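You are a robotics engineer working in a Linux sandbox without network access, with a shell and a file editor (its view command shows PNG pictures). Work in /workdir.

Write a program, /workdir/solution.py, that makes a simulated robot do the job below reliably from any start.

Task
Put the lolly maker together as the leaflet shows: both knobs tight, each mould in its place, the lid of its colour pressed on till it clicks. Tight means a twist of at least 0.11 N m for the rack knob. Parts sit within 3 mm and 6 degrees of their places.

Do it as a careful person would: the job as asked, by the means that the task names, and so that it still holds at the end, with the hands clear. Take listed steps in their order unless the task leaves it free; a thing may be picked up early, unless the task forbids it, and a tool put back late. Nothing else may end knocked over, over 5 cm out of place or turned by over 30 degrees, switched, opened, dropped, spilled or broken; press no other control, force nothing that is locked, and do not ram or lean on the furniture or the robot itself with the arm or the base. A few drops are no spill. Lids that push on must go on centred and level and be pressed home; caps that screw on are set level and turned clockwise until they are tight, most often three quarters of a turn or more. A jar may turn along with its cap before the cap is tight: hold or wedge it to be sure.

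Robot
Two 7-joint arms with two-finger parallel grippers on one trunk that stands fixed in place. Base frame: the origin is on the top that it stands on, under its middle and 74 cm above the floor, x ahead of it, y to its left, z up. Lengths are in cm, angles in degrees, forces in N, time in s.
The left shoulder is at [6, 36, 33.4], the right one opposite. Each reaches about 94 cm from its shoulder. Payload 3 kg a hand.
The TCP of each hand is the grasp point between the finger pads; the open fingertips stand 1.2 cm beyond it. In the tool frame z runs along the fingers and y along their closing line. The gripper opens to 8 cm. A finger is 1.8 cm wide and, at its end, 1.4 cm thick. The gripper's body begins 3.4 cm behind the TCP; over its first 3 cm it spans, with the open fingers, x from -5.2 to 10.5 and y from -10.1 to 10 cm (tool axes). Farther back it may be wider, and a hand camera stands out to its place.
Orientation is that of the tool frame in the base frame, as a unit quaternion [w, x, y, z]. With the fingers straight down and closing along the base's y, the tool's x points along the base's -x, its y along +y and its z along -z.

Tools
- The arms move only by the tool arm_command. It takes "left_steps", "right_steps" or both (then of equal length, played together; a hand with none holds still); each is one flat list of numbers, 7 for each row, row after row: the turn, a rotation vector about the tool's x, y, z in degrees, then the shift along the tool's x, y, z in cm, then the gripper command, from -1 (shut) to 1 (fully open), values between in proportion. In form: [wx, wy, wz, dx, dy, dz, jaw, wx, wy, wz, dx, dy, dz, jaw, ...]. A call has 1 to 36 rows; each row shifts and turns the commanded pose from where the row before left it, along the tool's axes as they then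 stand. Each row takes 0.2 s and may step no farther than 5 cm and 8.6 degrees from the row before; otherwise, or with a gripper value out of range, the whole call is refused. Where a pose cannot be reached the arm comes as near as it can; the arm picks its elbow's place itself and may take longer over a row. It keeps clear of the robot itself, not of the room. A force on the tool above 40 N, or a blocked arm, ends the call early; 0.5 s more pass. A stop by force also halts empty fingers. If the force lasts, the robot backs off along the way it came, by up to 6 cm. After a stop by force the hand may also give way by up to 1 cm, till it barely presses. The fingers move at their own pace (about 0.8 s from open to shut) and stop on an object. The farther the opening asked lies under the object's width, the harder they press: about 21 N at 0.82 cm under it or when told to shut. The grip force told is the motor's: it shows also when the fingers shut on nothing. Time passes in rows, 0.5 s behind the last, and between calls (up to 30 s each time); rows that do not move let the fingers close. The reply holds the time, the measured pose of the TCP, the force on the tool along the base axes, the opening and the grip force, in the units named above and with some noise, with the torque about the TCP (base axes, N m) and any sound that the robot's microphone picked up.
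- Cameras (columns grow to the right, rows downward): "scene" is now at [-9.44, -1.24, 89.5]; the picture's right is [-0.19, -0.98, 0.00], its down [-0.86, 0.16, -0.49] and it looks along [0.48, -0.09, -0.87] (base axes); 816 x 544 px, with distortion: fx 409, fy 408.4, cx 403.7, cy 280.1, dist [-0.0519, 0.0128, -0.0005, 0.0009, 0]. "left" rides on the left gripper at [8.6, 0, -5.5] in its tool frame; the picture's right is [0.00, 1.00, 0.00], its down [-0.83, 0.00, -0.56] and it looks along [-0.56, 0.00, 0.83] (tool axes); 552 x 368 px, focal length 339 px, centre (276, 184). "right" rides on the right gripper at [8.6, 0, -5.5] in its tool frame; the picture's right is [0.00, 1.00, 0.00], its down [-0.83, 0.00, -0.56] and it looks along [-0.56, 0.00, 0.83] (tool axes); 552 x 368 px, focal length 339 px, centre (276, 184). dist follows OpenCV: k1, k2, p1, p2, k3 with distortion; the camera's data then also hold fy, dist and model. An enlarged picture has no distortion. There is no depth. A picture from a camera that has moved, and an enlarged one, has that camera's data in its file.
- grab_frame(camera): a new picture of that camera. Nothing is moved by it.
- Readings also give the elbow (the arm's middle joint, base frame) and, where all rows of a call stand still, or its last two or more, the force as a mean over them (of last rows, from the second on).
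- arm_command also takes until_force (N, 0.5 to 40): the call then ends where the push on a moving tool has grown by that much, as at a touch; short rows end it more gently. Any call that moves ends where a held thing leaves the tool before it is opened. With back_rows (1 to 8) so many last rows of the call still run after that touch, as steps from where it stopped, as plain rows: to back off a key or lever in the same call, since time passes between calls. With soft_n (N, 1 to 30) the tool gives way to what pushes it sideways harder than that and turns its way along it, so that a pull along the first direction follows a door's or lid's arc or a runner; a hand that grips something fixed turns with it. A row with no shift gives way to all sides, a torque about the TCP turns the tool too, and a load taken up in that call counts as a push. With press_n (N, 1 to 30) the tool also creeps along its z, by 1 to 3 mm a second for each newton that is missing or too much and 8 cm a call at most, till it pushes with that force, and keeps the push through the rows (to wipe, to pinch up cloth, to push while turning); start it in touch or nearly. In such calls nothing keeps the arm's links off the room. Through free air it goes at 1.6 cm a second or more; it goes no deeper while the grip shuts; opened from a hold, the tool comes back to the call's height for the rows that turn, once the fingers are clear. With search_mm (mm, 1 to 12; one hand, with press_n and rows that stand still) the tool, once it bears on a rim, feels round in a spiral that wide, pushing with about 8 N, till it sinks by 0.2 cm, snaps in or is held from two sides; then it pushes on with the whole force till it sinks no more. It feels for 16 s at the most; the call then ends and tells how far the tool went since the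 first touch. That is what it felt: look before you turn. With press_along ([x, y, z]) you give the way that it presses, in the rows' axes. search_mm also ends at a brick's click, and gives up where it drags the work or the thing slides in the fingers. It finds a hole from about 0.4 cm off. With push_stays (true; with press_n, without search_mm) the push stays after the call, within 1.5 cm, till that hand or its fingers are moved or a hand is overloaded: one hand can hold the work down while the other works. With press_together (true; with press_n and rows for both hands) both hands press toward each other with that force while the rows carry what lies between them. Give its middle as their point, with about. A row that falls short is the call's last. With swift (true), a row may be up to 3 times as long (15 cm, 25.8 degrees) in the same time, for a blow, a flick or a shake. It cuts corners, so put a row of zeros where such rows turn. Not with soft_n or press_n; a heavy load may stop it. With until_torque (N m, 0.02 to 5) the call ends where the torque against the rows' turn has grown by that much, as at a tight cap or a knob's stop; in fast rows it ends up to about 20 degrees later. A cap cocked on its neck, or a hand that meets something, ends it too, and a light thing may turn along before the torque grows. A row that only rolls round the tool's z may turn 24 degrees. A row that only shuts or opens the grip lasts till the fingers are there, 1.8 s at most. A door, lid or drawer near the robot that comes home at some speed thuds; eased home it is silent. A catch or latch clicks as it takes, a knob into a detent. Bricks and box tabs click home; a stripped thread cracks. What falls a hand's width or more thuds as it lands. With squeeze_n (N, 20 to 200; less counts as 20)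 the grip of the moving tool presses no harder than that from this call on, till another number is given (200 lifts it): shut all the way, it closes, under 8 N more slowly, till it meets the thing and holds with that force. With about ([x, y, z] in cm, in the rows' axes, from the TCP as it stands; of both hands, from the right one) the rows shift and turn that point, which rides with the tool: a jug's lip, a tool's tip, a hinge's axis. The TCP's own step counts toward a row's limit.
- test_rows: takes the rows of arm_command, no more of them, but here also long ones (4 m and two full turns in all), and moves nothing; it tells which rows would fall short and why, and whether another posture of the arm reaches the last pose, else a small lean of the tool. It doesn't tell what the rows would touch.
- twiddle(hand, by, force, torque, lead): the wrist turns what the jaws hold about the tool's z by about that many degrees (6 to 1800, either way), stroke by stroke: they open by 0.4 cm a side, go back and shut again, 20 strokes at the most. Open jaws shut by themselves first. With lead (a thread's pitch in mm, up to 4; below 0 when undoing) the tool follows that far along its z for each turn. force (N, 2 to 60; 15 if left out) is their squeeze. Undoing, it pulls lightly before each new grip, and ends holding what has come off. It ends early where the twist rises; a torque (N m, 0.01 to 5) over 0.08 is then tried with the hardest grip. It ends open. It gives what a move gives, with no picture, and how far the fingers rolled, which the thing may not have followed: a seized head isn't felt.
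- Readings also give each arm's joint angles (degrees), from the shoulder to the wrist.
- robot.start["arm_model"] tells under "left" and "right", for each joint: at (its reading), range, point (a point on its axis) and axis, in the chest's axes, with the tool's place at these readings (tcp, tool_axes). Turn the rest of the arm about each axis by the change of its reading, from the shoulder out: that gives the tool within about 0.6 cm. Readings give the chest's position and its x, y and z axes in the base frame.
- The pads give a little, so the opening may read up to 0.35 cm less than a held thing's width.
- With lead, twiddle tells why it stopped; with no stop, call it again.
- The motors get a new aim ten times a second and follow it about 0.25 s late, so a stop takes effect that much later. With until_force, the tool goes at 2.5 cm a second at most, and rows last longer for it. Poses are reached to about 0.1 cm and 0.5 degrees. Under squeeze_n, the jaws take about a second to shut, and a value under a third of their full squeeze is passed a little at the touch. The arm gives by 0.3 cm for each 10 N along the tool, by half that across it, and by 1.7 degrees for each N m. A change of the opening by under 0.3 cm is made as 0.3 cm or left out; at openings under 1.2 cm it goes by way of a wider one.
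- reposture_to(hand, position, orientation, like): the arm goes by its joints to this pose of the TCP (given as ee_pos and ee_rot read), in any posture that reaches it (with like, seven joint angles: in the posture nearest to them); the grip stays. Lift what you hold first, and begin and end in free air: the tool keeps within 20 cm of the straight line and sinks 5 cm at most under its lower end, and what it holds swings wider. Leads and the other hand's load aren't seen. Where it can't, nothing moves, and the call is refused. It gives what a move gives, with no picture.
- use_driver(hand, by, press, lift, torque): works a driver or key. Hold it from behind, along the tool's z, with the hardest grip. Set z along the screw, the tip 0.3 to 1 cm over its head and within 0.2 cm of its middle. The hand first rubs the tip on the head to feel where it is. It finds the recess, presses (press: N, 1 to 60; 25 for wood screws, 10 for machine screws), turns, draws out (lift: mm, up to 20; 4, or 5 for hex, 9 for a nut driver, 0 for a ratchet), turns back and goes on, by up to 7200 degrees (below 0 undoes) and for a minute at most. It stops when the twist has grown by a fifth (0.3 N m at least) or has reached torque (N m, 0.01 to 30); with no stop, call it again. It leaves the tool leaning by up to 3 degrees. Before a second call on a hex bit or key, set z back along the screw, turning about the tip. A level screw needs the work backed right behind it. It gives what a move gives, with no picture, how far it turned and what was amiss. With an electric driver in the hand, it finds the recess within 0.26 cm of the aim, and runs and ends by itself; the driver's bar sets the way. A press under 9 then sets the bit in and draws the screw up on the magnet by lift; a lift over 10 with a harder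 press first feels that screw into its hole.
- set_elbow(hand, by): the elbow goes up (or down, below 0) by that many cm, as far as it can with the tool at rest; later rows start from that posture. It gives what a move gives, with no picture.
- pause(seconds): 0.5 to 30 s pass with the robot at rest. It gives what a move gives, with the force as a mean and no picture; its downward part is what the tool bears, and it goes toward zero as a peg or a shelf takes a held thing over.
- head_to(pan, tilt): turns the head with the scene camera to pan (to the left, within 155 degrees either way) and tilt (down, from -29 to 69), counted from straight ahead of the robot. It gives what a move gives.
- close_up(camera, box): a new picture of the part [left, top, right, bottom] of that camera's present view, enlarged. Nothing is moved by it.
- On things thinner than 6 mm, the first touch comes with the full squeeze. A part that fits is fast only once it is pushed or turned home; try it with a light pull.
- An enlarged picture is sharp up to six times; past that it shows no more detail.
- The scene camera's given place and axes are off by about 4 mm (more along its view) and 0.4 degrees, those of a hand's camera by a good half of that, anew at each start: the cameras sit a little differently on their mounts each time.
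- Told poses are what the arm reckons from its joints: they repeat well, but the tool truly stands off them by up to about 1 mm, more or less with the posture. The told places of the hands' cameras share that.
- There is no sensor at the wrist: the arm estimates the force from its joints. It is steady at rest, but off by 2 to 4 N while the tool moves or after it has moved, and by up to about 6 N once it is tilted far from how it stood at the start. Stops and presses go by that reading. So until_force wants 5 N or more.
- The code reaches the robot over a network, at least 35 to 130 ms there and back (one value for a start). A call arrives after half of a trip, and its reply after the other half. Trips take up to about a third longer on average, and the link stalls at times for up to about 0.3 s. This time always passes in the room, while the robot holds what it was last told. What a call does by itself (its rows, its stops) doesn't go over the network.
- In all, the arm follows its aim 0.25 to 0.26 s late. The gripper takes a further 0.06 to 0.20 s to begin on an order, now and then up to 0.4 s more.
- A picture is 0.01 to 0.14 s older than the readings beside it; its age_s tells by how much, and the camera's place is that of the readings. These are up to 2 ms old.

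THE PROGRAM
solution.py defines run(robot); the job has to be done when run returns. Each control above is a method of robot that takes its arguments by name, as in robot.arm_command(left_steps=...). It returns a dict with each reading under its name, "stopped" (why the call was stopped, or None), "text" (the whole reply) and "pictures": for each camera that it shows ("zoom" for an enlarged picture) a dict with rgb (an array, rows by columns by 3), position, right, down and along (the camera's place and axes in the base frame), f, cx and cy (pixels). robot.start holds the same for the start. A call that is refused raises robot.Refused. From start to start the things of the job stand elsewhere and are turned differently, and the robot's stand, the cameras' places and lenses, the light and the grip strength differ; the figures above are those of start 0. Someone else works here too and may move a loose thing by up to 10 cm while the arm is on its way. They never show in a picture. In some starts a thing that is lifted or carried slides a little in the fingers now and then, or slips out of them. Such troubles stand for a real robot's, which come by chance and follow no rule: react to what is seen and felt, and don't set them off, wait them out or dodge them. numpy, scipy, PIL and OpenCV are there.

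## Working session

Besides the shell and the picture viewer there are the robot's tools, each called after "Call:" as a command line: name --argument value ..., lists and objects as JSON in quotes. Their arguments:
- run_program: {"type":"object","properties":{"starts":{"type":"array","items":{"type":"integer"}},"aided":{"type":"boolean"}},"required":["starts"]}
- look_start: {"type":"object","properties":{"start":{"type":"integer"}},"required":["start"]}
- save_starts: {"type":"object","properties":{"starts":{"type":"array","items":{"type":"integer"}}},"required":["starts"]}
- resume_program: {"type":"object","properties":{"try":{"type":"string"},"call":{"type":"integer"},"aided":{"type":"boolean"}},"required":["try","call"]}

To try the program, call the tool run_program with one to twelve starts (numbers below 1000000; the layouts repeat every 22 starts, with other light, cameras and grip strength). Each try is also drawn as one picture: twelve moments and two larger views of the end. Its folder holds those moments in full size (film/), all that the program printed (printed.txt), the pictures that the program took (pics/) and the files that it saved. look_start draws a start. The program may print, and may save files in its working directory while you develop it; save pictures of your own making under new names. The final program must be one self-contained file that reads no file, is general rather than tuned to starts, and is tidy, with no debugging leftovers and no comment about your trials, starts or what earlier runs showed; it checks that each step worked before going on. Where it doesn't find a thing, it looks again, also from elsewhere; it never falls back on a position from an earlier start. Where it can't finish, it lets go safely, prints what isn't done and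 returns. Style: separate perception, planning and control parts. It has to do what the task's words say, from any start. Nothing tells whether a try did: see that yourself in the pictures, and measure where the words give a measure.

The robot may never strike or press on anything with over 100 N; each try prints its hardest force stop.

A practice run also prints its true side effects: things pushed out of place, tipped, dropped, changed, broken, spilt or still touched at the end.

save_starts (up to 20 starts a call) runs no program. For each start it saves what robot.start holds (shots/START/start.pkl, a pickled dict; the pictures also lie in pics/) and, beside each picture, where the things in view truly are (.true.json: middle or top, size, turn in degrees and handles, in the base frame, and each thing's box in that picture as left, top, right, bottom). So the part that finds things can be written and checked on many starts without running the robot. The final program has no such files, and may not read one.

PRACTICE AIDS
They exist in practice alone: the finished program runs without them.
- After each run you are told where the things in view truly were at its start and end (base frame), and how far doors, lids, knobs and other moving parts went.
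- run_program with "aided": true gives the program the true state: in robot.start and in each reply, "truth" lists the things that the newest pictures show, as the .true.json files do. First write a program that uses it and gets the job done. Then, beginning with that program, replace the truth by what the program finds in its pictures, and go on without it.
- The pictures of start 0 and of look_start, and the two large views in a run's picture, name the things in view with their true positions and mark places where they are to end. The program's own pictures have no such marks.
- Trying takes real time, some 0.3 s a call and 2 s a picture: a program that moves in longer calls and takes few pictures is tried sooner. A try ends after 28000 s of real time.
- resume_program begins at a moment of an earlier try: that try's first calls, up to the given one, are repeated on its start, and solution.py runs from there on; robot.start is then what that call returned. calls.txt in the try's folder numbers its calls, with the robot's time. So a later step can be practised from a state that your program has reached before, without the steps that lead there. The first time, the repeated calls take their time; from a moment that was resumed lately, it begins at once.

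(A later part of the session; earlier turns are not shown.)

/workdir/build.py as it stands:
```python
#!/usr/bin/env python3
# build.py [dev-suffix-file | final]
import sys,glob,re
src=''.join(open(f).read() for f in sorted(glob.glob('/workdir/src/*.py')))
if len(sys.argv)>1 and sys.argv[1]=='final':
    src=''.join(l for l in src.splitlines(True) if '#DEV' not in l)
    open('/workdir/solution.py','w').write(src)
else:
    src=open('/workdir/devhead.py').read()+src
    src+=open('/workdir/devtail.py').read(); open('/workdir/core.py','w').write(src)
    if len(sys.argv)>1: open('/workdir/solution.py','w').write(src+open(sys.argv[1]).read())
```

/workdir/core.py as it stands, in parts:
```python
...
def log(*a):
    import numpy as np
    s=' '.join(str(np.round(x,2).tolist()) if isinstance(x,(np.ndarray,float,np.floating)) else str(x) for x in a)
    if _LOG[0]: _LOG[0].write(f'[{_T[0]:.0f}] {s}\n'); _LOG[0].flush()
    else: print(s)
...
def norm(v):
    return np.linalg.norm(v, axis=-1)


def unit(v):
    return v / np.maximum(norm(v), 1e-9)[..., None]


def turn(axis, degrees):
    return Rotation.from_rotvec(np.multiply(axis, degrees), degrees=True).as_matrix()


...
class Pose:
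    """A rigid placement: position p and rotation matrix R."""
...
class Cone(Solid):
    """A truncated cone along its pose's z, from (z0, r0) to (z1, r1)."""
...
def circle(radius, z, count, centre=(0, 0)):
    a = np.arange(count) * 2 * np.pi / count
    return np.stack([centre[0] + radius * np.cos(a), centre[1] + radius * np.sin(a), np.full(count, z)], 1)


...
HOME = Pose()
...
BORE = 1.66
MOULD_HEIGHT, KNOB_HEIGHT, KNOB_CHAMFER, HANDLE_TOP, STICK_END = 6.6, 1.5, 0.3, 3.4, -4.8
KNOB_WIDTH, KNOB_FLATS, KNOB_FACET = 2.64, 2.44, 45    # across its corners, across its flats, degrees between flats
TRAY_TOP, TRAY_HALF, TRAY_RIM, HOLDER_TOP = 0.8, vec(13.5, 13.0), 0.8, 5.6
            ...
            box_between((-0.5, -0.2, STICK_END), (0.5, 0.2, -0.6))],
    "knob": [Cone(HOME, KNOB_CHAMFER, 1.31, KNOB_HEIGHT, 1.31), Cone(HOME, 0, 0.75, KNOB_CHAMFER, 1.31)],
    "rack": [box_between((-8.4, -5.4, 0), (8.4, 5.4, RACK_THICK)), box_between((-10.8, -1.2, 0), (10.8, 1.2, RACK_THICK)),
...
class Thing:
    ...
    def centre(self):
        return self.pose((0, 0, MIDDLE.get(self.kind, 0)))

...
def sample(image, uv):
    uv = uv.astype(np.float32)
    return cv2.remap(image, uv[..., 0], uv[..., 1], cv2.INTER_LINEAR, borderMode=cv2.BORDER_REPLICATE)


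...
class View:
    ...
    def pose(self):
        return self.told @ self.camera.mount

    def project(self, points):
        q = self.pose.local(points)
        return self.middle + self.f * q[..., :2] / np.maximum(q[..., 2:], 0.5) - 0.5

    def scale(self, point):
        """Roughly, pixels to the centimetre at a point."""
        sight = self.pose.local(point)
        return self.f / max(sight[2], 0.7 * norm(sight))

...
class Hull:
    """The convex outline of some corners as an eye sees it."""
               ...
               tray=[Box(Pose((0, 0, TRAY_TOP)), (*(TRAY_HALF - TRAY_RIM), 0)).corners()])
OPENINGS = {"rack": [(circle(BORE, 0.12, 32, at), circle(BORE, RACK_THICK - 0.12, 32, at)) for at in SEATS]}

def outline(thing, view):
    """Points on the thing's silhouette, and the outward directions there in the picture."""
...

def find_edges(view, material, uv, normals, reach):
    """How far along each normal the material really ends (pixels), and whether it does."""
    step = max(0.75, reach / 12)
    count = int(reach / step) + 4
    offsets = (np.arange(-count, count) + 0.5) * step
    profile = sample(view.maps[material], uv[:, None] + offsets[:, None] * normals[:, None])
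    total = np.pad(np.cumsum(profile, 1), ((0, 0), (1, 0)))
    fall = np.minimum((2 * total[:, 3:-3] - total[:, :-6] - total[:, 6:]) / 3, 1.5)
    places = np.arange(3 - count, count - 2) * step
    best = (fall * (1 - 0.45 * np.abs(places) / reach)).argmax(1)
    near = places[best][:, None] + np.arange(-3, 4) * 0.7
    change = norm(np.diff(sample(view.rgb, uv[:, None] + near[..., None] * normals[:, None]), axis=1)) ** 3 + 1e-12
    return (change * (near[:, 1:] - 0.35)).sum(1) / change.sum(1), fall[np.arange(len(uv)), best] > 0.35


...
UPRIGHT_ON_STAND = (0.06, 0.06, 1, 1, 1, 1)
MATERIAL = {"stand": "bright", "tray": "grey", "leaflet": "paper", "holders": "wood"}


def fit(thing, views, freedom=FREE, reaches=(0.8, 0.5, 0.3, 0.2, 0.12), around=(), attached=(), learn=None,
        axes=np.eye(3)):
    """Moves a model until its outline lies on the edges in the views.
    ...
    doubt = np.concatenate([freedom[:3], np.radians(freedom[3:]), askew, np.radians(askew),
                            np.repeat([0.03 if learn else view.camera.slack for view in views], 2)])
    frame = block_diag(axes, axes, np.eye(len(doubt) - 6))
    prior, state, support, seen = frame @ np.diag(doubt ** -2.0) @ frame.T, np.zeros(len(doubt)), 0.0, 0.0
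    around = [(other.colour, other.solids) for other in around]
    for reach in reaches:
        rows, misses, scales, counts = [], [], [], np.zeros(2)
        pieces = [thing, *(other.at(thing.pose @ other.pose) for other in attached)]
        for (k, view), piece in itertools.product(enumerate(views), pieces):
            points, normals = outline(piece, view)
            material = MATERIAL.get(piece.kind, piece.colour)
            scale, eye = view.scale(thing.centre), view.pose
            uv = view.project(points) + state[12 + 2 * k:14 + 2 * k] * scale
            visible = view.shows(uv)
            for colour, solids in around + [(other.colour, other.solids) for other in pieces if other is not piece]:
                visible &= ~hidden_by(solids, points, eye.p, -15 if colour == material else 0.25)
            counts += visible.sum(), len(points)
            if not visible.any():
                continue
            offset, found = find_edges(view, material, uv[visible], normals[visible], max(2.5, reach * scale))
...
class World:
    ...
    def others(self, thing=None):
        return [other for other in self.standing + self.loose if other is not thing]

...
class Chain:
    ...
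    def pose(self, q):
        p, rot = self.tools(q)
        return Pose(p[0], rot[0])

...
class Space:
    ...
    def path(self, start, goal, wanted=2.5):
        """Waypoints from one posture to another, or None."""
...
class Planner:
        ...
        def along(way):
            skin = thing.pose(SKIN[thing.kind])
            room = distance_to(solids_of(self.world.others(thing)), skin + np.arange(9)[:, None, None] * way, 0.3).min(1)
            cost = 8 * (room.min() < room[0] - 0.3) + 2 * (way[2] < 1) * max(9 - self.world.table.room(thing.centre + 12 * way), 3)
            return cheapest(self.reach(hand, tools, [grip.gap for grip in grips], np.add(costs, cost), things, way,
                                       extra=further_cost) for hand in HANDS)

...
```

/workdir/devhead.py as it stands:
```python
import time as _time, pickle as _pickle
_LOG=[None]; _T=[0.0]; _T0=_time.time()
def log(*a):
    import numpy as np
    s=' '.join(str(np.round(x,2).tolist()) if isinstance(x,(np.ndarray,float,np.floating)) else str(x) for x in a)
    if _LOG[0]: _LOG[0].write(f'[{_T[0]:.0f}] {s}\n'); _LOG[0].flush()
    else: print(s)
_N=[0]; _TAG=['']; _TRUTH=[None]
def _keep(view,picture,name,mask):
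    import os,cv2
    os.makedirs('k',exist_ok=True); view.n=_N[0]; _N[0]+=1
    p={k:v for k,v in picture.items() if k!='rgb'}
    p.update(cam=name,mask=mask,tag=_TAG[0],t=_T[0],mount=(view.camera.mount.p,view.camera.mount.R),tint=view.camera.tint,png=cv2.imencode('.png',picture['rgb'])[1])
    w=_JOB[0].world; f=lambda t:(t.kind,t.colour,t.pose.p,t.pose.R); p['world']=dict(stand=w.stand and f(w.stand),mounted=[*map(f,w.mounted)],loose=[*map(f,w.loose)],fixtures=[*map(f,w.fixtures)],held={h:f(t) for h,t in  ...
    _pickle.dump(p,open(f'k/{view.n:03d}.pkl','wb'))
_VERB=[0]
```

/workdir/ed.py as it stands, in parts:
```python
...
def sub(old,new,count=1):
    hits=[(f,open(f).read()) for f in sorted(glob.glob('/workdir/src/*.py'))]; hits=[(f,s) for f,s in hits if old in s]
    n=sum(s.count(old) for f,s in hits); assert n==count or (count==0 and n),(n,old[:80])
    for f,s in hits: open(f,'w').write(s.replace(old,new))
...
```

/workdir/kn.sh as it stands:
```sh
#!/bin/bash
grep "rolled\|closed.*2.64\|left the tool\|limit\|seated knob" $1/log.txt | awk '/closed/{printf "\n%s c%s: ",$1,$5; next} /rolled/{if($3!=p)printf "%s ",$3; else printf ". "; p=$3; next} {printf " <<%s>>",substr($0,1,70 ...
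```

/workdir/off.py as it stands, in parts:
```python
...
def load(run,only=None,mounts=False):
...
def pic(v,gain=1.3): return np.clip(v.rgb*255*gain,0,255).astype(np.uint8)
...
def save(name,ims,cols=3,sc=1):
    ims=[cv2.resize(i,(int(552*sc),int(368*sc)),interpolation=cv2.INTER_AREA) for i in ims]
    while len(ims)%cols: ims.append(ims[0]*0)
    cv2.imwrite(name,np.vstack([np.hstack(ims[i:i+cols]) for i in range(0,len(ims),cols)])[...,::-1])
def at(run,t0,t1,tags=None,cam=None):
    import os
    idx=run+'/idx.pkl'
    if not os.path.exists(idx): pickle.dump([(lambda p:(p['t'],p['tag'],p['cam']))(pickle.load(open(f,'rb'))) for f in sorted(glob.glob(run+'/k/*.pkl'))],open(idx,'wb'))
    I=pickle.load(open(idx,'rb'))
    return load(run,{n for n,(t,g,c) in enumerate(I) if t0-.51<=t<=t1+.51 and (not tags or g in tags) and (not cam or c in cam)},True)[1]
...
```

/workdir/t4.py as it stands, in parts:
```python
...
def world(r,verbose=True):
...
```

View /workdir/a.png

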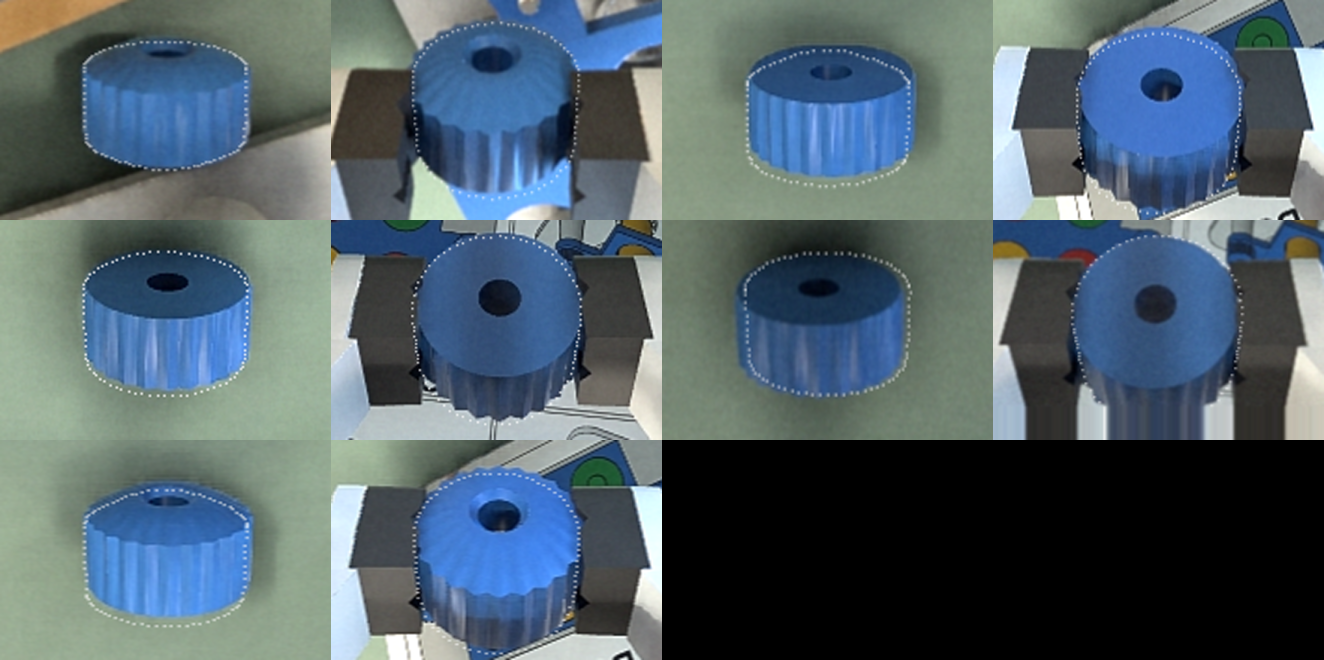

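```bash
cd /workdir && cat > kdata.py <<'E'
# collects close views of knobs -> kdata.pkl (list of (run,n,tag))
from off import *
import os
out=[]
for run in sorted(glob.glob('runs/02[4-9]_*')+glob.glob('runs/03[0-9]_*')):
    if not os.path.exists(run+'/log.txt') or not os.path.isdir(run+'/k'): continue
    spans=[];cur=None
    for l in open(run+'/log.txt'):
        if 'STEP' in l:
            t=float(l[1:l.index(']')])
            if 'knob' in l and cur is None: cur=t
            if 'knob' not in l and cur is not None: spans.append((cur,t)); cur=None
    if cur is not None: spans.append((cur,1e5))
    for a,b in spans:
        try: V=at(run,a,b,('confirm','held','aim'))
        except Exception as e: print(run,e); continue
        for v in V:
            if v.world and any(t.kind=='knob' for t in v.world.loose+v.world.inhand): out.append((run,v.n,v.tag,v.t))
pickle.dump(out,open('kdata.pkl','wb')); print(len(out), sum(o[2]=='confirm' for o in out))
E
time python kdata.py
```

```text
394 113
real	0m11.009s
user	0m9.518s
sys	0m1.109s
```

```bash
cd /workdir && rm -rf src_ctx11 && cp -r src src_ctx11 && cat ed.py && cat > _e.py <<'E'
from ed import *
sub('''def find_edges(view, material, uv, normals, reach):''','''def borders(thing, view):
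    """The edges to look for: the material that ends at each, its points, and the ways out of that material.

    A knob's outline says little about its tilt, so from near by the rim of its dark hole counts too.
    """
    yield MATERIAL.get(thing.kind, thing.colour), *outline(thing, view)
    facing = unit(view.pose.p - thing.centre) @ thing.pose.axis
    if thing.kind == "knob" and view.scale(thing.centre) > 18 and abs(facing) > 0.3:
        rim = thing.pose(circle(KNOB_HOLE, KNOB_HEIGHT if facing > 0 else KNOB_COUNTERSINK, 32))
        hull = Hull(view.pose.p, rim)
        points, normals = hull.points(hull.along[-1] / 32)
        yield "bright", points, -unit(normals @ view.pose.R[:, :2])


def find_edges(view, material, uv, normals, reach):''')
sub('''        for (k, view), piece in itertools.product(enumerate(views), pieces):
            points, normals = outline(piece, view)
            material = MATERIAL.get(piece.kind, piece.colour)
''','''        edges = [(k, view, piece, *edge) for k, view in enumerate(views) for piece in pieces for edge in borders(piece, view)]
        for k, view, piece, material, points, normals in edges:
''')
sub('''MATERIAL = {"stand": "bright", "tray": "grey", "leaflet": "paper", "holders": "wood"}
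''','')
sub('''OPENINGS = {"rack":''','''MATERIAL = {"stand": "bright", "tray": "grey", "leaflet": "paper", "holders": "wood"}
OPENINGS = {"rack":''')
sub('''MOULD_HEIGHT, KNOB_HEIGHT, KNOB_CHAMFER, HANDLE_TOP, STICK_END = 6.6, 1.5, 0.3, 3.4, -4.8
''','''MOULD_HEIGHT, HANDLE_TOP, STICK_END = 6.6, 3.4, -4.8
KNOB_HEIGHT, KNOB_CHAMFER, KNOB_HOLE, KNOB_COUNTERSINK = 1.5, 0.3, 0.31, 0.1
''')
sub('Cone(HOME, 0, 0.75, KNOB_CHAMFER, 1.31)','Cone(HOME, 0, 0.5, KNOB_CHAMFER, 1.31)')
E
python _e.py && ./build.py && cat > t27.py <<'E'
# knob geometry: overlay with bore
from off import *
import core
def knob_in(v):
    w=v.world
    if v.tag!='confirm': return [t for t in w.inhand if t.kind=='knob'][0]
    ks=[t for t in w.loose if t.kind=='knob']
    return min(ks,key=lambda k:norm(v.project(k.centre[None])[0]-v.middle*0-(276,184)))
def over(v,k,sc=3.6):
    u=v.project(k.centre[None])[0]; s=v.scale(k.centre)*sc; z=552/(s*1.5)
    im=cv2.warpAffine(pic(v,1.8),np.array([[z,0,276-z*u[0]],[0,z,184-z*u[1]]]),(552,368),flags=cv2.INTER_CUBIC)
    for _,P,_ in borders(k,v):
        for p in (v.project(P)-u)*z+(276,184): cv2.circle(im,tuple(np.rint(p).astype(int)),1,(255,255,255),-1)
    return im
def flip(k): return k.at(k.pose@Pose((0,0,KNOB_HEIGHT+KNOB_CHAMFER),turn(X,180)))
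if __name__=='__main__':
    ims=[]
    for run,ns in (('runs/035_start165',(45,46,81,98,99,100)),('runs/035_start129',(51,53,54,56,62,63,70,71,94,95))):
        for v in load(run,set(ns),True)[1]:
            k=knob_in(v); around=[t for t in v.world.others() if t.kind!='knob']
            fs=[fit(h,[v],(0.5,0.5,0.5,15,15,15),(0.6,0.4,0.25,0.15,0.1,0.1),around) for h in (k,flip(k))]
            print(v.n,v.tag,[(round(f.support,2),round(f.seen,2),round(f.thing.pose.tilt),round(f.thing.centre[2],2)) for f in fs])
            ims.append(over(v,max(fs,key=lambda f:f.support).thing))
    save('a.png',ims,4,0.6)
E
python t27.py
```

```text
import glob
def sub(old,new,count=1):
    hits=[(f,open(f).read()) for f in sorted(glob.glob('/workdir/src/*.py'))]; hits=[(f,s) for f,s in hits if old in s]
    n=sum(s.count(old) for f,s in hits); assert n==count or (count==0 and n),(n,old[:80])
    for f,s in hits: open(f,'w').write(s.replace(old,new))
def span(start,end,new):
    hits=[(f,open(f).read()) for f in sorted(glob.glob('/workdir/src/*.py'))]; hits=[(f,s) for f,s in hits if start in s]
    assert len(hits)==1 and hits[0][1].count(start)==1,(len(hits),start); f,s=hits[0]; a=s.index(start); b=s.index(end,a+1) if end else len(s)
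    open(f,'w').write(s[:a]+new+s[b:])
45 confirm [(np.float64(1.0), np.float64(1.0), 1, np.float64(0.89)), (np.float64(1.0), np.float64(1.0), 175, np.float64(1.29))]
46 held [(np.float64(0.96), np.float64(0.6), 0, np.float64(12.91)), (np.float64(0.91), np.float64(0.62), 172, np.float64(12.91))]
81 confirm [(np.float64(0.98), np.float64(1.0), 3, np.float64(1.39)), (np.float64(0.98), np.float64(1.0), 178, np.float64(1.72))]
98 confirm [(np.float64(0.95), np.float64(1.0), 2, np.float64(1.45)), (np.float64(0.95), np.float64(1.0), 177, np.float64(1.85))]
99 held [(np.float64(0.93), np.float64(0.6), 8, np.float64(13.11)), (np.float64(0.96), np.float64(0.62), 179, np.float64(12.99))]
100 aim [(np.float64(0.79), np.float64(0.52), 7, np.float64(14.08)), (np.float64(0.95), np.float64(0.53), 179, np.float64(14.06))]
51 confirm [(np.float64(1.0), np.float64(1.0), 16, np.float64(0.96)), (np.float64(1.0), np.float64(1.0), 161, np.float64(1.3))]
53 held [(np.float64(0.72), np.float64(0.62), 3, np.float64(12.49)), (np.float64(0.76), np.float64(0.64), 176, np.float64(12.71))]
54 aim [(np.float64(1.0), np.float64(0.58), 14, np.float64(14.09)), (np.float64(0.99), np.float64(0.6), 157, np.float64(14.15))]
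56 aim [(np.float64(1.0), np.float64(0.28), 2, np.float64(7.74)), (np.float64(1.0), np.float64(0.3), 179, np.float64(7.65))]
62 confirm [(np.float64(0.72), np.float64(1.0), 89, np.float64(1.53)), (np.float64(0.95), np.float64(1.0), 90, np.float64(1.68))]
63 held [(np.float64(0.98), np.float64(0.38), 96, np.float64(12.81)), (np.float64(0.98), np.float64(0.38), 91, np.float64(12.68))]
70 confirm [(np.float64(0.76), np.float64(1.0), 90, np.float64(1.39)), (np.float64(0.93), np.float64(1.0), 90, np.float64(1.44))]
71 held [(np.float64(0.87), np.float64(0.57), 98, np.float64(13.35)), (np.float64(0.85), np.float64(0.57), 89, np.float64(13.42))]
94 confirm [(np.float64(1.0), np.float64(1.0), 91, np.float64(1.43)), (np.float64(0.73), np.float64(1.0), 89, np.float64(1.41))]
95 held [(np.float64(0.84), np.float64(0.57), 92, np.float64(13.49)), (np.float64(0.82), np.float64(0.56), 95, np.float64(13.61))]
```

View /workdir/a.png

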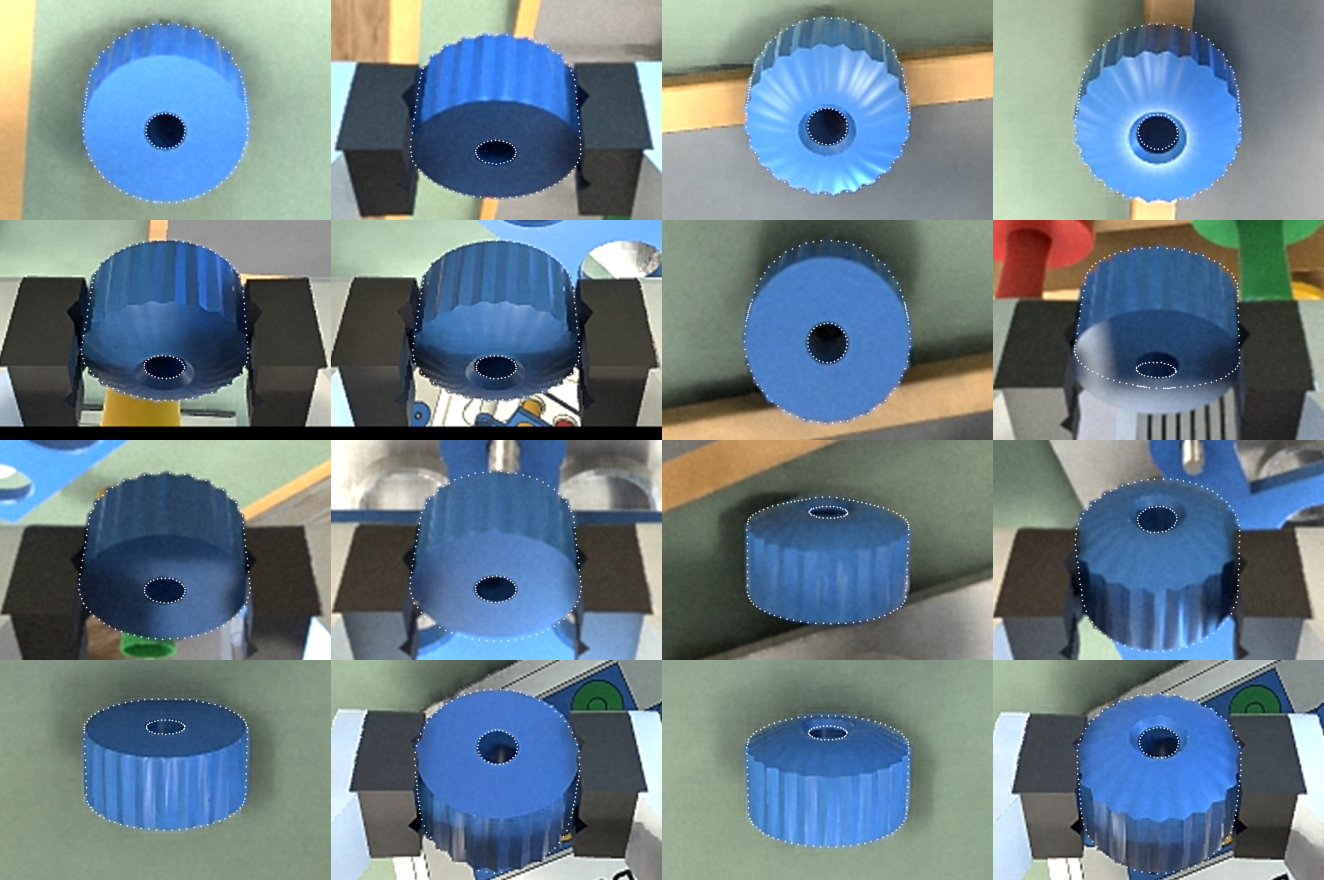

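```bash
cd /workdir && cat > t28.py <<'E'
from t27 import *
D=pickle.load(open('kdata.pkl','rb'))
def flute(k,v):
    up=unit(v.pose.p-k.centre)@k.pose.axis>0
    P=np.array([circle(r,KNOB_HEIGHT if up else KNOB_CHAMFER*(r-.5)/.81,144) for r in (0.75,0.85,0.95,1.05,1.15)])
    uv=v.project(k.pose(P))
    b=sample(v.maps['bright'],uv).mean(0)
    F=np.abs(np.fft.rfft(b))/72
    return F
R=[]
for run,n,tag,t in D:
    if tag!='confirm': continue
    v=load(run,{n},True)[1][0]
    k=knob_in(v)
    if norm(v.project(k.centre[None])[0]-(276,184))>60: continue
    around=[t for t in v.world.others() if t.kind!='knob']
    f=fit(k,[v],(0.5,0.5,0.5,15,15,15),(0.6,0.4,0.25,0.15,0.1,0.1),around)
    if f.support<.6: continue
    F=flute(f.thing,v)
    R.append((F[22:27].max()/ (np.median(F[12:40])+1e-9),F[22:27].max(),F[12:40].argmax()+12,run[5:],n,round(f.thing.pose.tilt),round(v.scale(k.centre)),round(abs(unit(v.pose.p-k.centre)@f.thing.pose.axis),2)))
R.sort(key=lambda r:-r[1])
for r in R[:18]: print('%.1f %.3f'%r[:2],*r[2:])
print(len(R),np.percentile([r[0] for r in R],[50,90]),np.percentile([r[1]*100 for r in R],[50,90]))
E
python t28.py
```

```text
1.6 0.034 14 034_start108 216 110 30 0.75
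1.1 0.028 14 034_start108 215 107 30 0.74
1.7 0.026 16 034_start143 61 13 31 0.64
3.1 0.019 19 035_start165 81 3 31 0.88
1.1 0.015 16 034_start143 66 7 31 0.74
2.3 0.014 13 034_start107 58 64 30 0.87
6.7 0.012 23 035_start129 126 90 30 0.39
4.8 0.012 23 035_start129 118 90 30 0.39
5.9 0.011 23 035_start129 110 91 30 0.4
4.6 0.011 22 035_start129 102 91 30 0.39
4.2 0.011 23 035_start129 134 90 30 0.39
3.1 0.009 21 035_start129 94 91 30 0.4
2.6 0.009 19 035_start165 98 2 31 0.89
1.8 0.005 15 035_start129 86 90 31 0.46
2.0 0.004 13 029_start102 45 3 31 0.96
2.4 0.004 18 029_start103 45 1 31 0.9
2.6 0.004 13 035_start131 55 2 30 0.89
1.4 0.004 12 034_start124 45 2 30 0.95
89 [1.93 3.1 ] [0.18 1.09]
```

```bash
cd /workdir && cat > t28.py <<'E'
from t27 import *
D=pickle.load(open('kdata.pkl','rb'))
def flute(k,v):
    up=unit(v.pose.p-k.centre)@k.pose.axis>0
    P=np.array([circle(r,KNOB_HEIGHT if up else KNOB_CHAMFER*(r-.5)/.81,144) for r in np.arange(0.7,1.14,0.04)[:12]])
    uv=v.project(k.pose(P))
    b=sample(v.maps['bright'],uv)
    rip=ndimage.gaussian_filter1d(b,1.0,order=2,axis=1,mode='wrap')
    a,c=rip[:4].mean(0),rip[-4:].mean(0)
    return np.mean(np.sign(a*c)),np.median(a*c)*1e6,np.median(abs(rip.mean(0)))*1e3,np.median(abs(a-c))*1e3
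R=[]
for run,n,tag,t in D:
    if tag=='aim': continue
    v=load(run,{n},True)[1][0]
    try: k=knob_in(v)
    except Exception: continue
    if tag=='confirm' and norm(v.project(k.centre[None])[0]-(276,184))>60: continue
    around=[t for t in v.world.others() if t.kind!='knob']
    f=fit(k,[v],(0.5,0.5,0.5,15,15,15),(0.6,0.4,0.25,0.15,0.1,0.1),around)
    if f.support<.6: continue
    R.append((*flute(f.thing,v),run[5:],n,tag,round(f.thing.pose.tilt),round(f.support,2),round(abs(unit(v.pose.p-k.centre)@f.thing.pose.axis),2)))
R.sort(key=lambda r:-r[0])
for r in R[:26]: print('%.2f %.1f %.1f %.1f'%r[:4],*r[4:])
print(len(R))
for r in R[26:]:
    if r[4][-3:] in('165','129') and r[5]>60: print('%.2f %.1f %.1f %.1f'%r[:4],*r[4:])
E
python t28.py
```

```text
0.35 1.9 2.6 4.1 030_start105 56 held 1 1.0 0.35
0.31 3.5 2.8 4.4 035_start130 56 held 1 1.0 0.26
0.28 6.3 3.9 5.9 029_start121 52 held 0 1.0 0.5
0.28 13.0 7.1 8.9 035_start129 111 held 92 0.94 0.77
0.26 3.1 3.2 5.6 028_start99 53 held 1 0.99 0.47
0.26 3.8 3.4 4.8 029_start104 60 held 1 1.0 0.24
0.25 0.6 1.1 1.5 028_start99 44 confirm 1 1.0 0.9
0.25 10.8 5.1 7.0 034_start108 84 held 0 1.0 0.58
0.24 2.9 3.6 5.6 030_start121 52 held 0 1.0 0.49
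0.24 14.2 7.2 9.8 035_start129 103 held 91 0.94 0.77
0.22 4.2 3.0 4.6 024_start65 52 held 0 1.0 0.59
0.22 9.9 6.1 7.0 028_start88 44 held 0 0.88 0.59
0.22 14.4 6.4 8.9 035_start129 127 held 92 0.93 0.77
0.22 3.3 3.2 5.7 035_start130 48 held 0 1.0 0.48
0.21 6.9 5.9 9.0 027_start96 44 held 0 1.0 0.78
0.21 2.1 3.2 5.9 029_start101 52 held 0 1.0 0.62
0.19 6.5 5.1 9.0 024_start51 56 held 25 1.0 0.02
0.19 5.1 5.1 9.1 027_start94 52 held 0 1.0 0.78
0.19 1.8 2.6 5.1 030_start101 46 held 0 1.0 0.59
0.19 2.9 3.1 5.3 034_start123 52 held 0 0.99 0.59
0.19 13.4 7.6 10.8 035_start129 119 held 92 0.94 0.77
0.19 1.9 2.6 5.7 035_start134 60 held 1 0.89 0.35
0.19 1.2 2.7 3.8 035_start165 66 held 0 0.96 0.47
0.18 2.4 3.6 5.4 024_start65 44 held 0 1.0 0.59
0.18 0.2 0.8 1.5 034_start143 43 confirm 1 1.0 0.91
0.18 1.9 2.6 4.3 034_start143 66 confirm 7 0.69 0.74
182
0.17 1.3 2.9 4.7 035_start129 79 held 89 0.87 0.86
0.17 3.7 6.3 8.8 035_start129 135 held 92 0.94 0.77
0.14 1.4 3.6 6.4 035_start129 94 confirm 91 1.0 0.4
0.11 1.5 2.7 5.1 035_start129 87 held 91 0.88 0.87
0.10 4.2 6.2 10.4 035_start129 95 held 92 0.84 0.77
0.10 0.6 2.8 6.5 035_start129 118 confirm 90 1.0 0.39
0.10 1.6 3.1 6.9 035_start129 126 confirm 90 1.0 0.39
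0.10 2.7 10.1 17.8 035_start165 81 confirm 3 0.98 0.88
0.08 2.0 4.0 8.1 035_start129 62 confirm 89 0.72 0.37
0.08 0.3 1.5 4.2 035_start129 70 confirm 90 0.76 0.39
0.07 0.6 3.8 8.2 035_start129 110 confirm 91 1.0 0.4
0.01 0.1 3.9 7.6 035_start165 98 confirm 2 0.95 0.89
0.00 -0.5 5.4 11.3 035_start129 63 held 96 0.98 0.62
0.00 -0.0 7.5 15.7 035_start165 99 held 8 0.93 0.46
-0.01 -0.4 3.0 6.4 035_start129 102 confirm 91 1.0 0.39
-0.03 -0.3 1.7 5.0 035_start129 78 confirm 91 1.0 0.45
-0.06 -0.2 1.7 3.6 035_start129 71 held 98 0.87 0.85
-0.07 -1.4 3.8 7.6 035_start129 86 confirm 90 1.0 0.46
-0.10 -0.7 2.6 6.9 035_start129 134 confirm 90 1.0 0.39
-0.11 -0.1 0.6 1.5 035_start165 65 confirm 1 1.0 0.89
```

```bash
cd /workdir && cat src/30_control.py src/32_motion.py; cat d9.py | head -40; cat d0.py; grep -n "knob" mock.py | cut -c1-220
```

```text
# ======================================================================
# Control
# ======================================================================

def other_hand(hand):
    return HANDS[1 - HANDS.index(hand)]


class Arms:
    """Moves the two arms and keeps their latest readings."""

    def __init__(self, robot):
        self.robot, self.reply = robot, robot.start
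        chest = vec(*robot.start["chest position"])
        self.chains = {hand: Chain(robot.start["arm_model"][hand], chest) for hand in HANDS}
        self.clicks = 0
        self.jaw = {hand: min(self.gap(hand) / 4 - 1, 1.0) for hand in HANDS}

    def pose(self, hand):
        w, x, y, z = self.reply[f"{hand}_ee_rot"]
        return Pose(self.reply[f"{hand}_ee_pos"], Rotation.from_quat((x, y, z, w)).as_matrix())

    def joints(self, hand):
        return vec(*self.reply[f"{hand}_joint angles"])

    def gap(self, hand):
        return self.reply[f"{hand}_finger_gap"]

    def force(self, hand):
        return vec(*self.reply[f"{hand}_contact_force"])

    def call(self, name, **arguments):
        """Runs one control and returns why it stopped early, if it did."""
        try:
            reply = getattr(self.robot, name)(**arguments)
        except self.robot.Refused as refusal:
            raise Trouble(f"{name} was refused: {refusal}") from None
        self.reply = reply
        self.clicks += any(sound in str(reply.get("heard")) for sound in ("snap", "click"))
        _T[0] = reply["t"]; _extra = {k: v for k, v in reply.items() if k not in self.robot.start and not any(w in k for w in ("joints allow", "truth", "mean", "stopped", "stops so far"))}  #DEV
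        if reply["stopped"] or _extra: log("   ", name, "STOP" if reply["stopped"] else "", (reply["stopped"] or "").split(";")[0], _extra or "")  #DEV
        return reply["stopped"]

    def rows_to(self, hand, goal, step, start=None, turn_step=6.0):
        """Rows along the straight line from the start, or the present pose, to the goal."""
        start = start or self.pose(hand)
        whole_turn, whole_shift = rotvec(start.R.T @ goal.R), goal.p - start.p
        count = int(max(1, np.ceil(norm(whole_shift) / step), np.ceil(norm(whole_turn) / turn_step)))
        return [[*(whole_turn / count), *(whole_shift / count @ start.R @ turn(whole_turn, k / count)), self.jaw[hand]]
                for k in range(count)]

    def would_meet_itself(self, hand, goal):
        """Asks the robot whether the arm's own links bar it from a tool pose, in whatever posture."""
        steps = [float(value) for row in self.rows_to(hand, goal, 100, turn_step=100) for value in row]
        text = self.robot.test_rows(**{f"{hand}_steps": steps})["text"]
        log("    test", hand, goal.p, goal.axis, text[27:230])  #DEV
        return "no clear posture" in text and "other arm" not in text

    def still_rows(self, hand, count):
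        return [[0, 0, 0, 0, 0, 0, self.jaw[hand]]] * count

    def rest(self, hand):
        return self.play(hand, self.still_rows(hand, 1))

    def play(self, hand, rows, **options):
        for first in range(0, len(rows), 36):
            steps = [float(value) for row in rows[first:first + 36] for value in row]
            stopped = self.call("arm_command", **{f"{hand}_steps": steps}, **options)
            if stopped:
                return stopped
        return None

    def move(self, hand, goal, step=2.0, **options):
        return self.play(hand, self.rows_to(hand, goal, step), **options)

    def rolled(self, hand):
        """How far the wrist has rolled, about the tool's z, from the middle of its range."""
        chain = self.chains[hand]
        return (self.joints(hand) - (chain.low + chain.high) / 2)[6] * np.sign(chain.axes[6] @ chain.tool.axis)

    def roll(self, hand, degrees):
        count = int(abs(degrees) / 23) + 1
        return self.play(hand, [[0, 0, degrees / count, 0, 0, 0, self.jaw[hand]]] * count)

    def trace(self, hand, poses, step=2.0):
        legs = itertools.pairwise([self.pose(hand), *poses])
        return self.play(hand, [row for start, goal in legs for row in self.rows_to(hand, goal, step, start)])

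    def settle(self, hand, goal, within=0.04, degrees=0.2):
        """Trims the pose with small moves until it is the goal."""
        for _ in range(4):
            pose = self.pose(hand)
            if norm(goal.p - pose.p) < within and norm(rotvec(pose.R.T @ goal.R)) < degrees:
                break
            self.play(hand, self.rows_to(hand, goal, 1.0) + self.still_rows(hand, 1))

    def set_gap(self, hand, gap):
        self.jaw[hand] = float(np.clip(gap / 4 - 1, -1, 1))
        self.rest(hand)

    def take_posture(self, hand, q):
        """Goes by the joints, in pieces short enough to keep to the straight way between two postures."""
        chain, start = self.chains[hand], self.joints(hand)
        pieces = int(np.max(np.abs(q - start) / (35, 30, 45, 35, 60, 45, 120))) + 1
        for before, via in itertools.pairwise(np.linspace(start, q, pieces + 1)):
            pose = chain.pose(via)
            x, y, z, w = Rotation.from_matrix(pose.R).as_quat().tolist()
            try:
                stopped = self.call("reposture_to", hand=hand, position=pose.p.tolist(), orientation=[w, x, y, z],
                                    like=via.tolist())
            except Trouble:
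                log("    reposture refused", self.joints(hand), via, str(__import__("sys").exc_info()[1])[-110:])  #DEV
                stopped = self.trace(hand, [chain.pose(step) for step in np.linspace(before, via, 4)[1:]])
            if np.abs(self.joints(hand) - via).max() > 15: log("    posture differs", via, self.joints(hand))  #DEV
            if stopped:
                return stopped
        return None


class Motion:
    """Takes the arms round the things on the table."""

    PARKED = vec(-30, -15, 0, 105, 0, 88, -20)

    def __init__(self, arms, world):
        self.arms, self.world = arms, world
        self.barred = {hand: [] for hand in HANDS}    # the postures that an arm has failed to get to
        self.leeway = 0.0    # how much nearer than usual the hands may come to the arms' feet

    def space(self, hand, other_q=None, load=None):
        """The room for one arm, with the other one where it is or at other_q."""
        other, chains, world = other_hand(hand), self.arms.chains, self.world
        other_q = self.arms.joints(other) if other_q is None else other_q
        things = world.others()
        if other in world.held:
            things.append(world.held[other].at(chains[other].pose(other_q) @ world.held[other].pose))
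        return Space(chains[hand], solids_of(things) + world.backdrop, world.ceiling, chains[other], other_q,
                     load or world.held.get(hand), self.barred[hand], self.leeway)

    def check_grip(self, hand):
        if hand in self.world.held and self.arms.gap(hand) < EMPTY:
            raise Trouble(f"the {self.world.held.pop(hand)} slipped out of the {hand} hand")

    def go(self, hand, q):
        """Moves one arm to a posture."""
        arms, failure = self.arms, "does not arrive"
        goal = arms.chains[hand].pose(q)
        for _ in range(3):
            path = self.space(hand).path(arms.joints(hand), q)
            if path is None:
                failure = "finds no way"
                break
            stopped = next(filter(None, (arms.take_posture(hand, via) for via in path)), None)
            self.check_grip(hand)
            if stopped and "force" in stopped:
                failure = "met something on its way"
                break
            pose = arms.pose(hand)
            if norm(pose.p - goal.p) < 0.7 and norm(rotvec(pose.R.T @ goal.R)) < 3:
                return
        self.barred[hand].append(q)
        raise Trouble(f"the {hand} arm {failure}")

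    def park(self, hand):
        if np.abs(self.arms.joints(hand) - self.PARKED).max() > 8:
            self.go(hand, self.PARKED)

    def choices(self, hand, poses, costs):
        """The cost and posture of each way to any of the tool poses, the cheapest first, with the other arm parked."""
        index, q, effort = self.space(hand, self.PARKED).postures(poses, self.arms.joints(hand))
        easy = self.arms.chains[hand].margin(q) > 6
        return sorted(zip((np.take(costs, index) + effort)[easy], q[easy]), key=lambda choice: choice[0])
def run(robot):
    job=Job(robot); _begin(robot,job); A=job.arms
    for h in HANDS: A.take_posture(h,Motion.PARKED)
    def ask(h,g):
        up=g.shifted(12*Z); rows=A.rows_to(h,up,100,None,100)+A.rows_to(h,g,100,up,100)
        return robot.test_rows(**{h+'_steps':[float(v) for row in rows for v in row]})['text'].replace('\n',' | ')[27:330]
    for label,q in (('parked',None),('hover',vec(-16.77,-20.86,57.39,167.93,-0.58,64.78,-25.8))):
        if q is not None:
            A.take_posture('right',vec(-16.77,-20.86,57.39,150,-0.58,64.78,-25.8)); A.take_posture('right',q)
        for x in (20.1,20.8,21.5,22.5):
          for yaw,pitch in ((5,44),(5,30),(5,50),(25,44),(-15,44)):
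            log(label,x,yaw,pitch,ask('right',Pose((x,-38.55,1.6),pointing_down(yaw,pitch))))
    A.take_posture('right',Motion.PARKED)
    for x in (20.1,21.5):
        for yaw,pitch in ((5,44),(25,44),(45,44),(65,40)): log('left',x,yaw,pitch,ask('left',Pose((x,-38.55,1.6),pointing_down(yaw,pitch))))

32:        s.P={t.kind:points_of(t) for t in things if t.kind in('mould','lid','knob','rack')}; s.stand=[t for t in things if t.kind=='stand'][0]; s.tool={h:s.ch[h].pose(s.q[h]) for h in HANDS}
95:                if t.kind=='stand' and own.kind=='knob': d=max(d,0) if s.stud(own) is None else own.pose.p[2]-5.35
101:    def is_fixed(s,t): return t in s.spin or t in s.clicked or (t.kind=='rack' and any(k.kind=='knob' for k in s.spin))
117:        if t.kind=='knob' and s.stud(t) and L.p[2]<7: s.spin[t]=0; t.pose=s.stand.pose@Pose((*s.stud(t),5.35)); return
```

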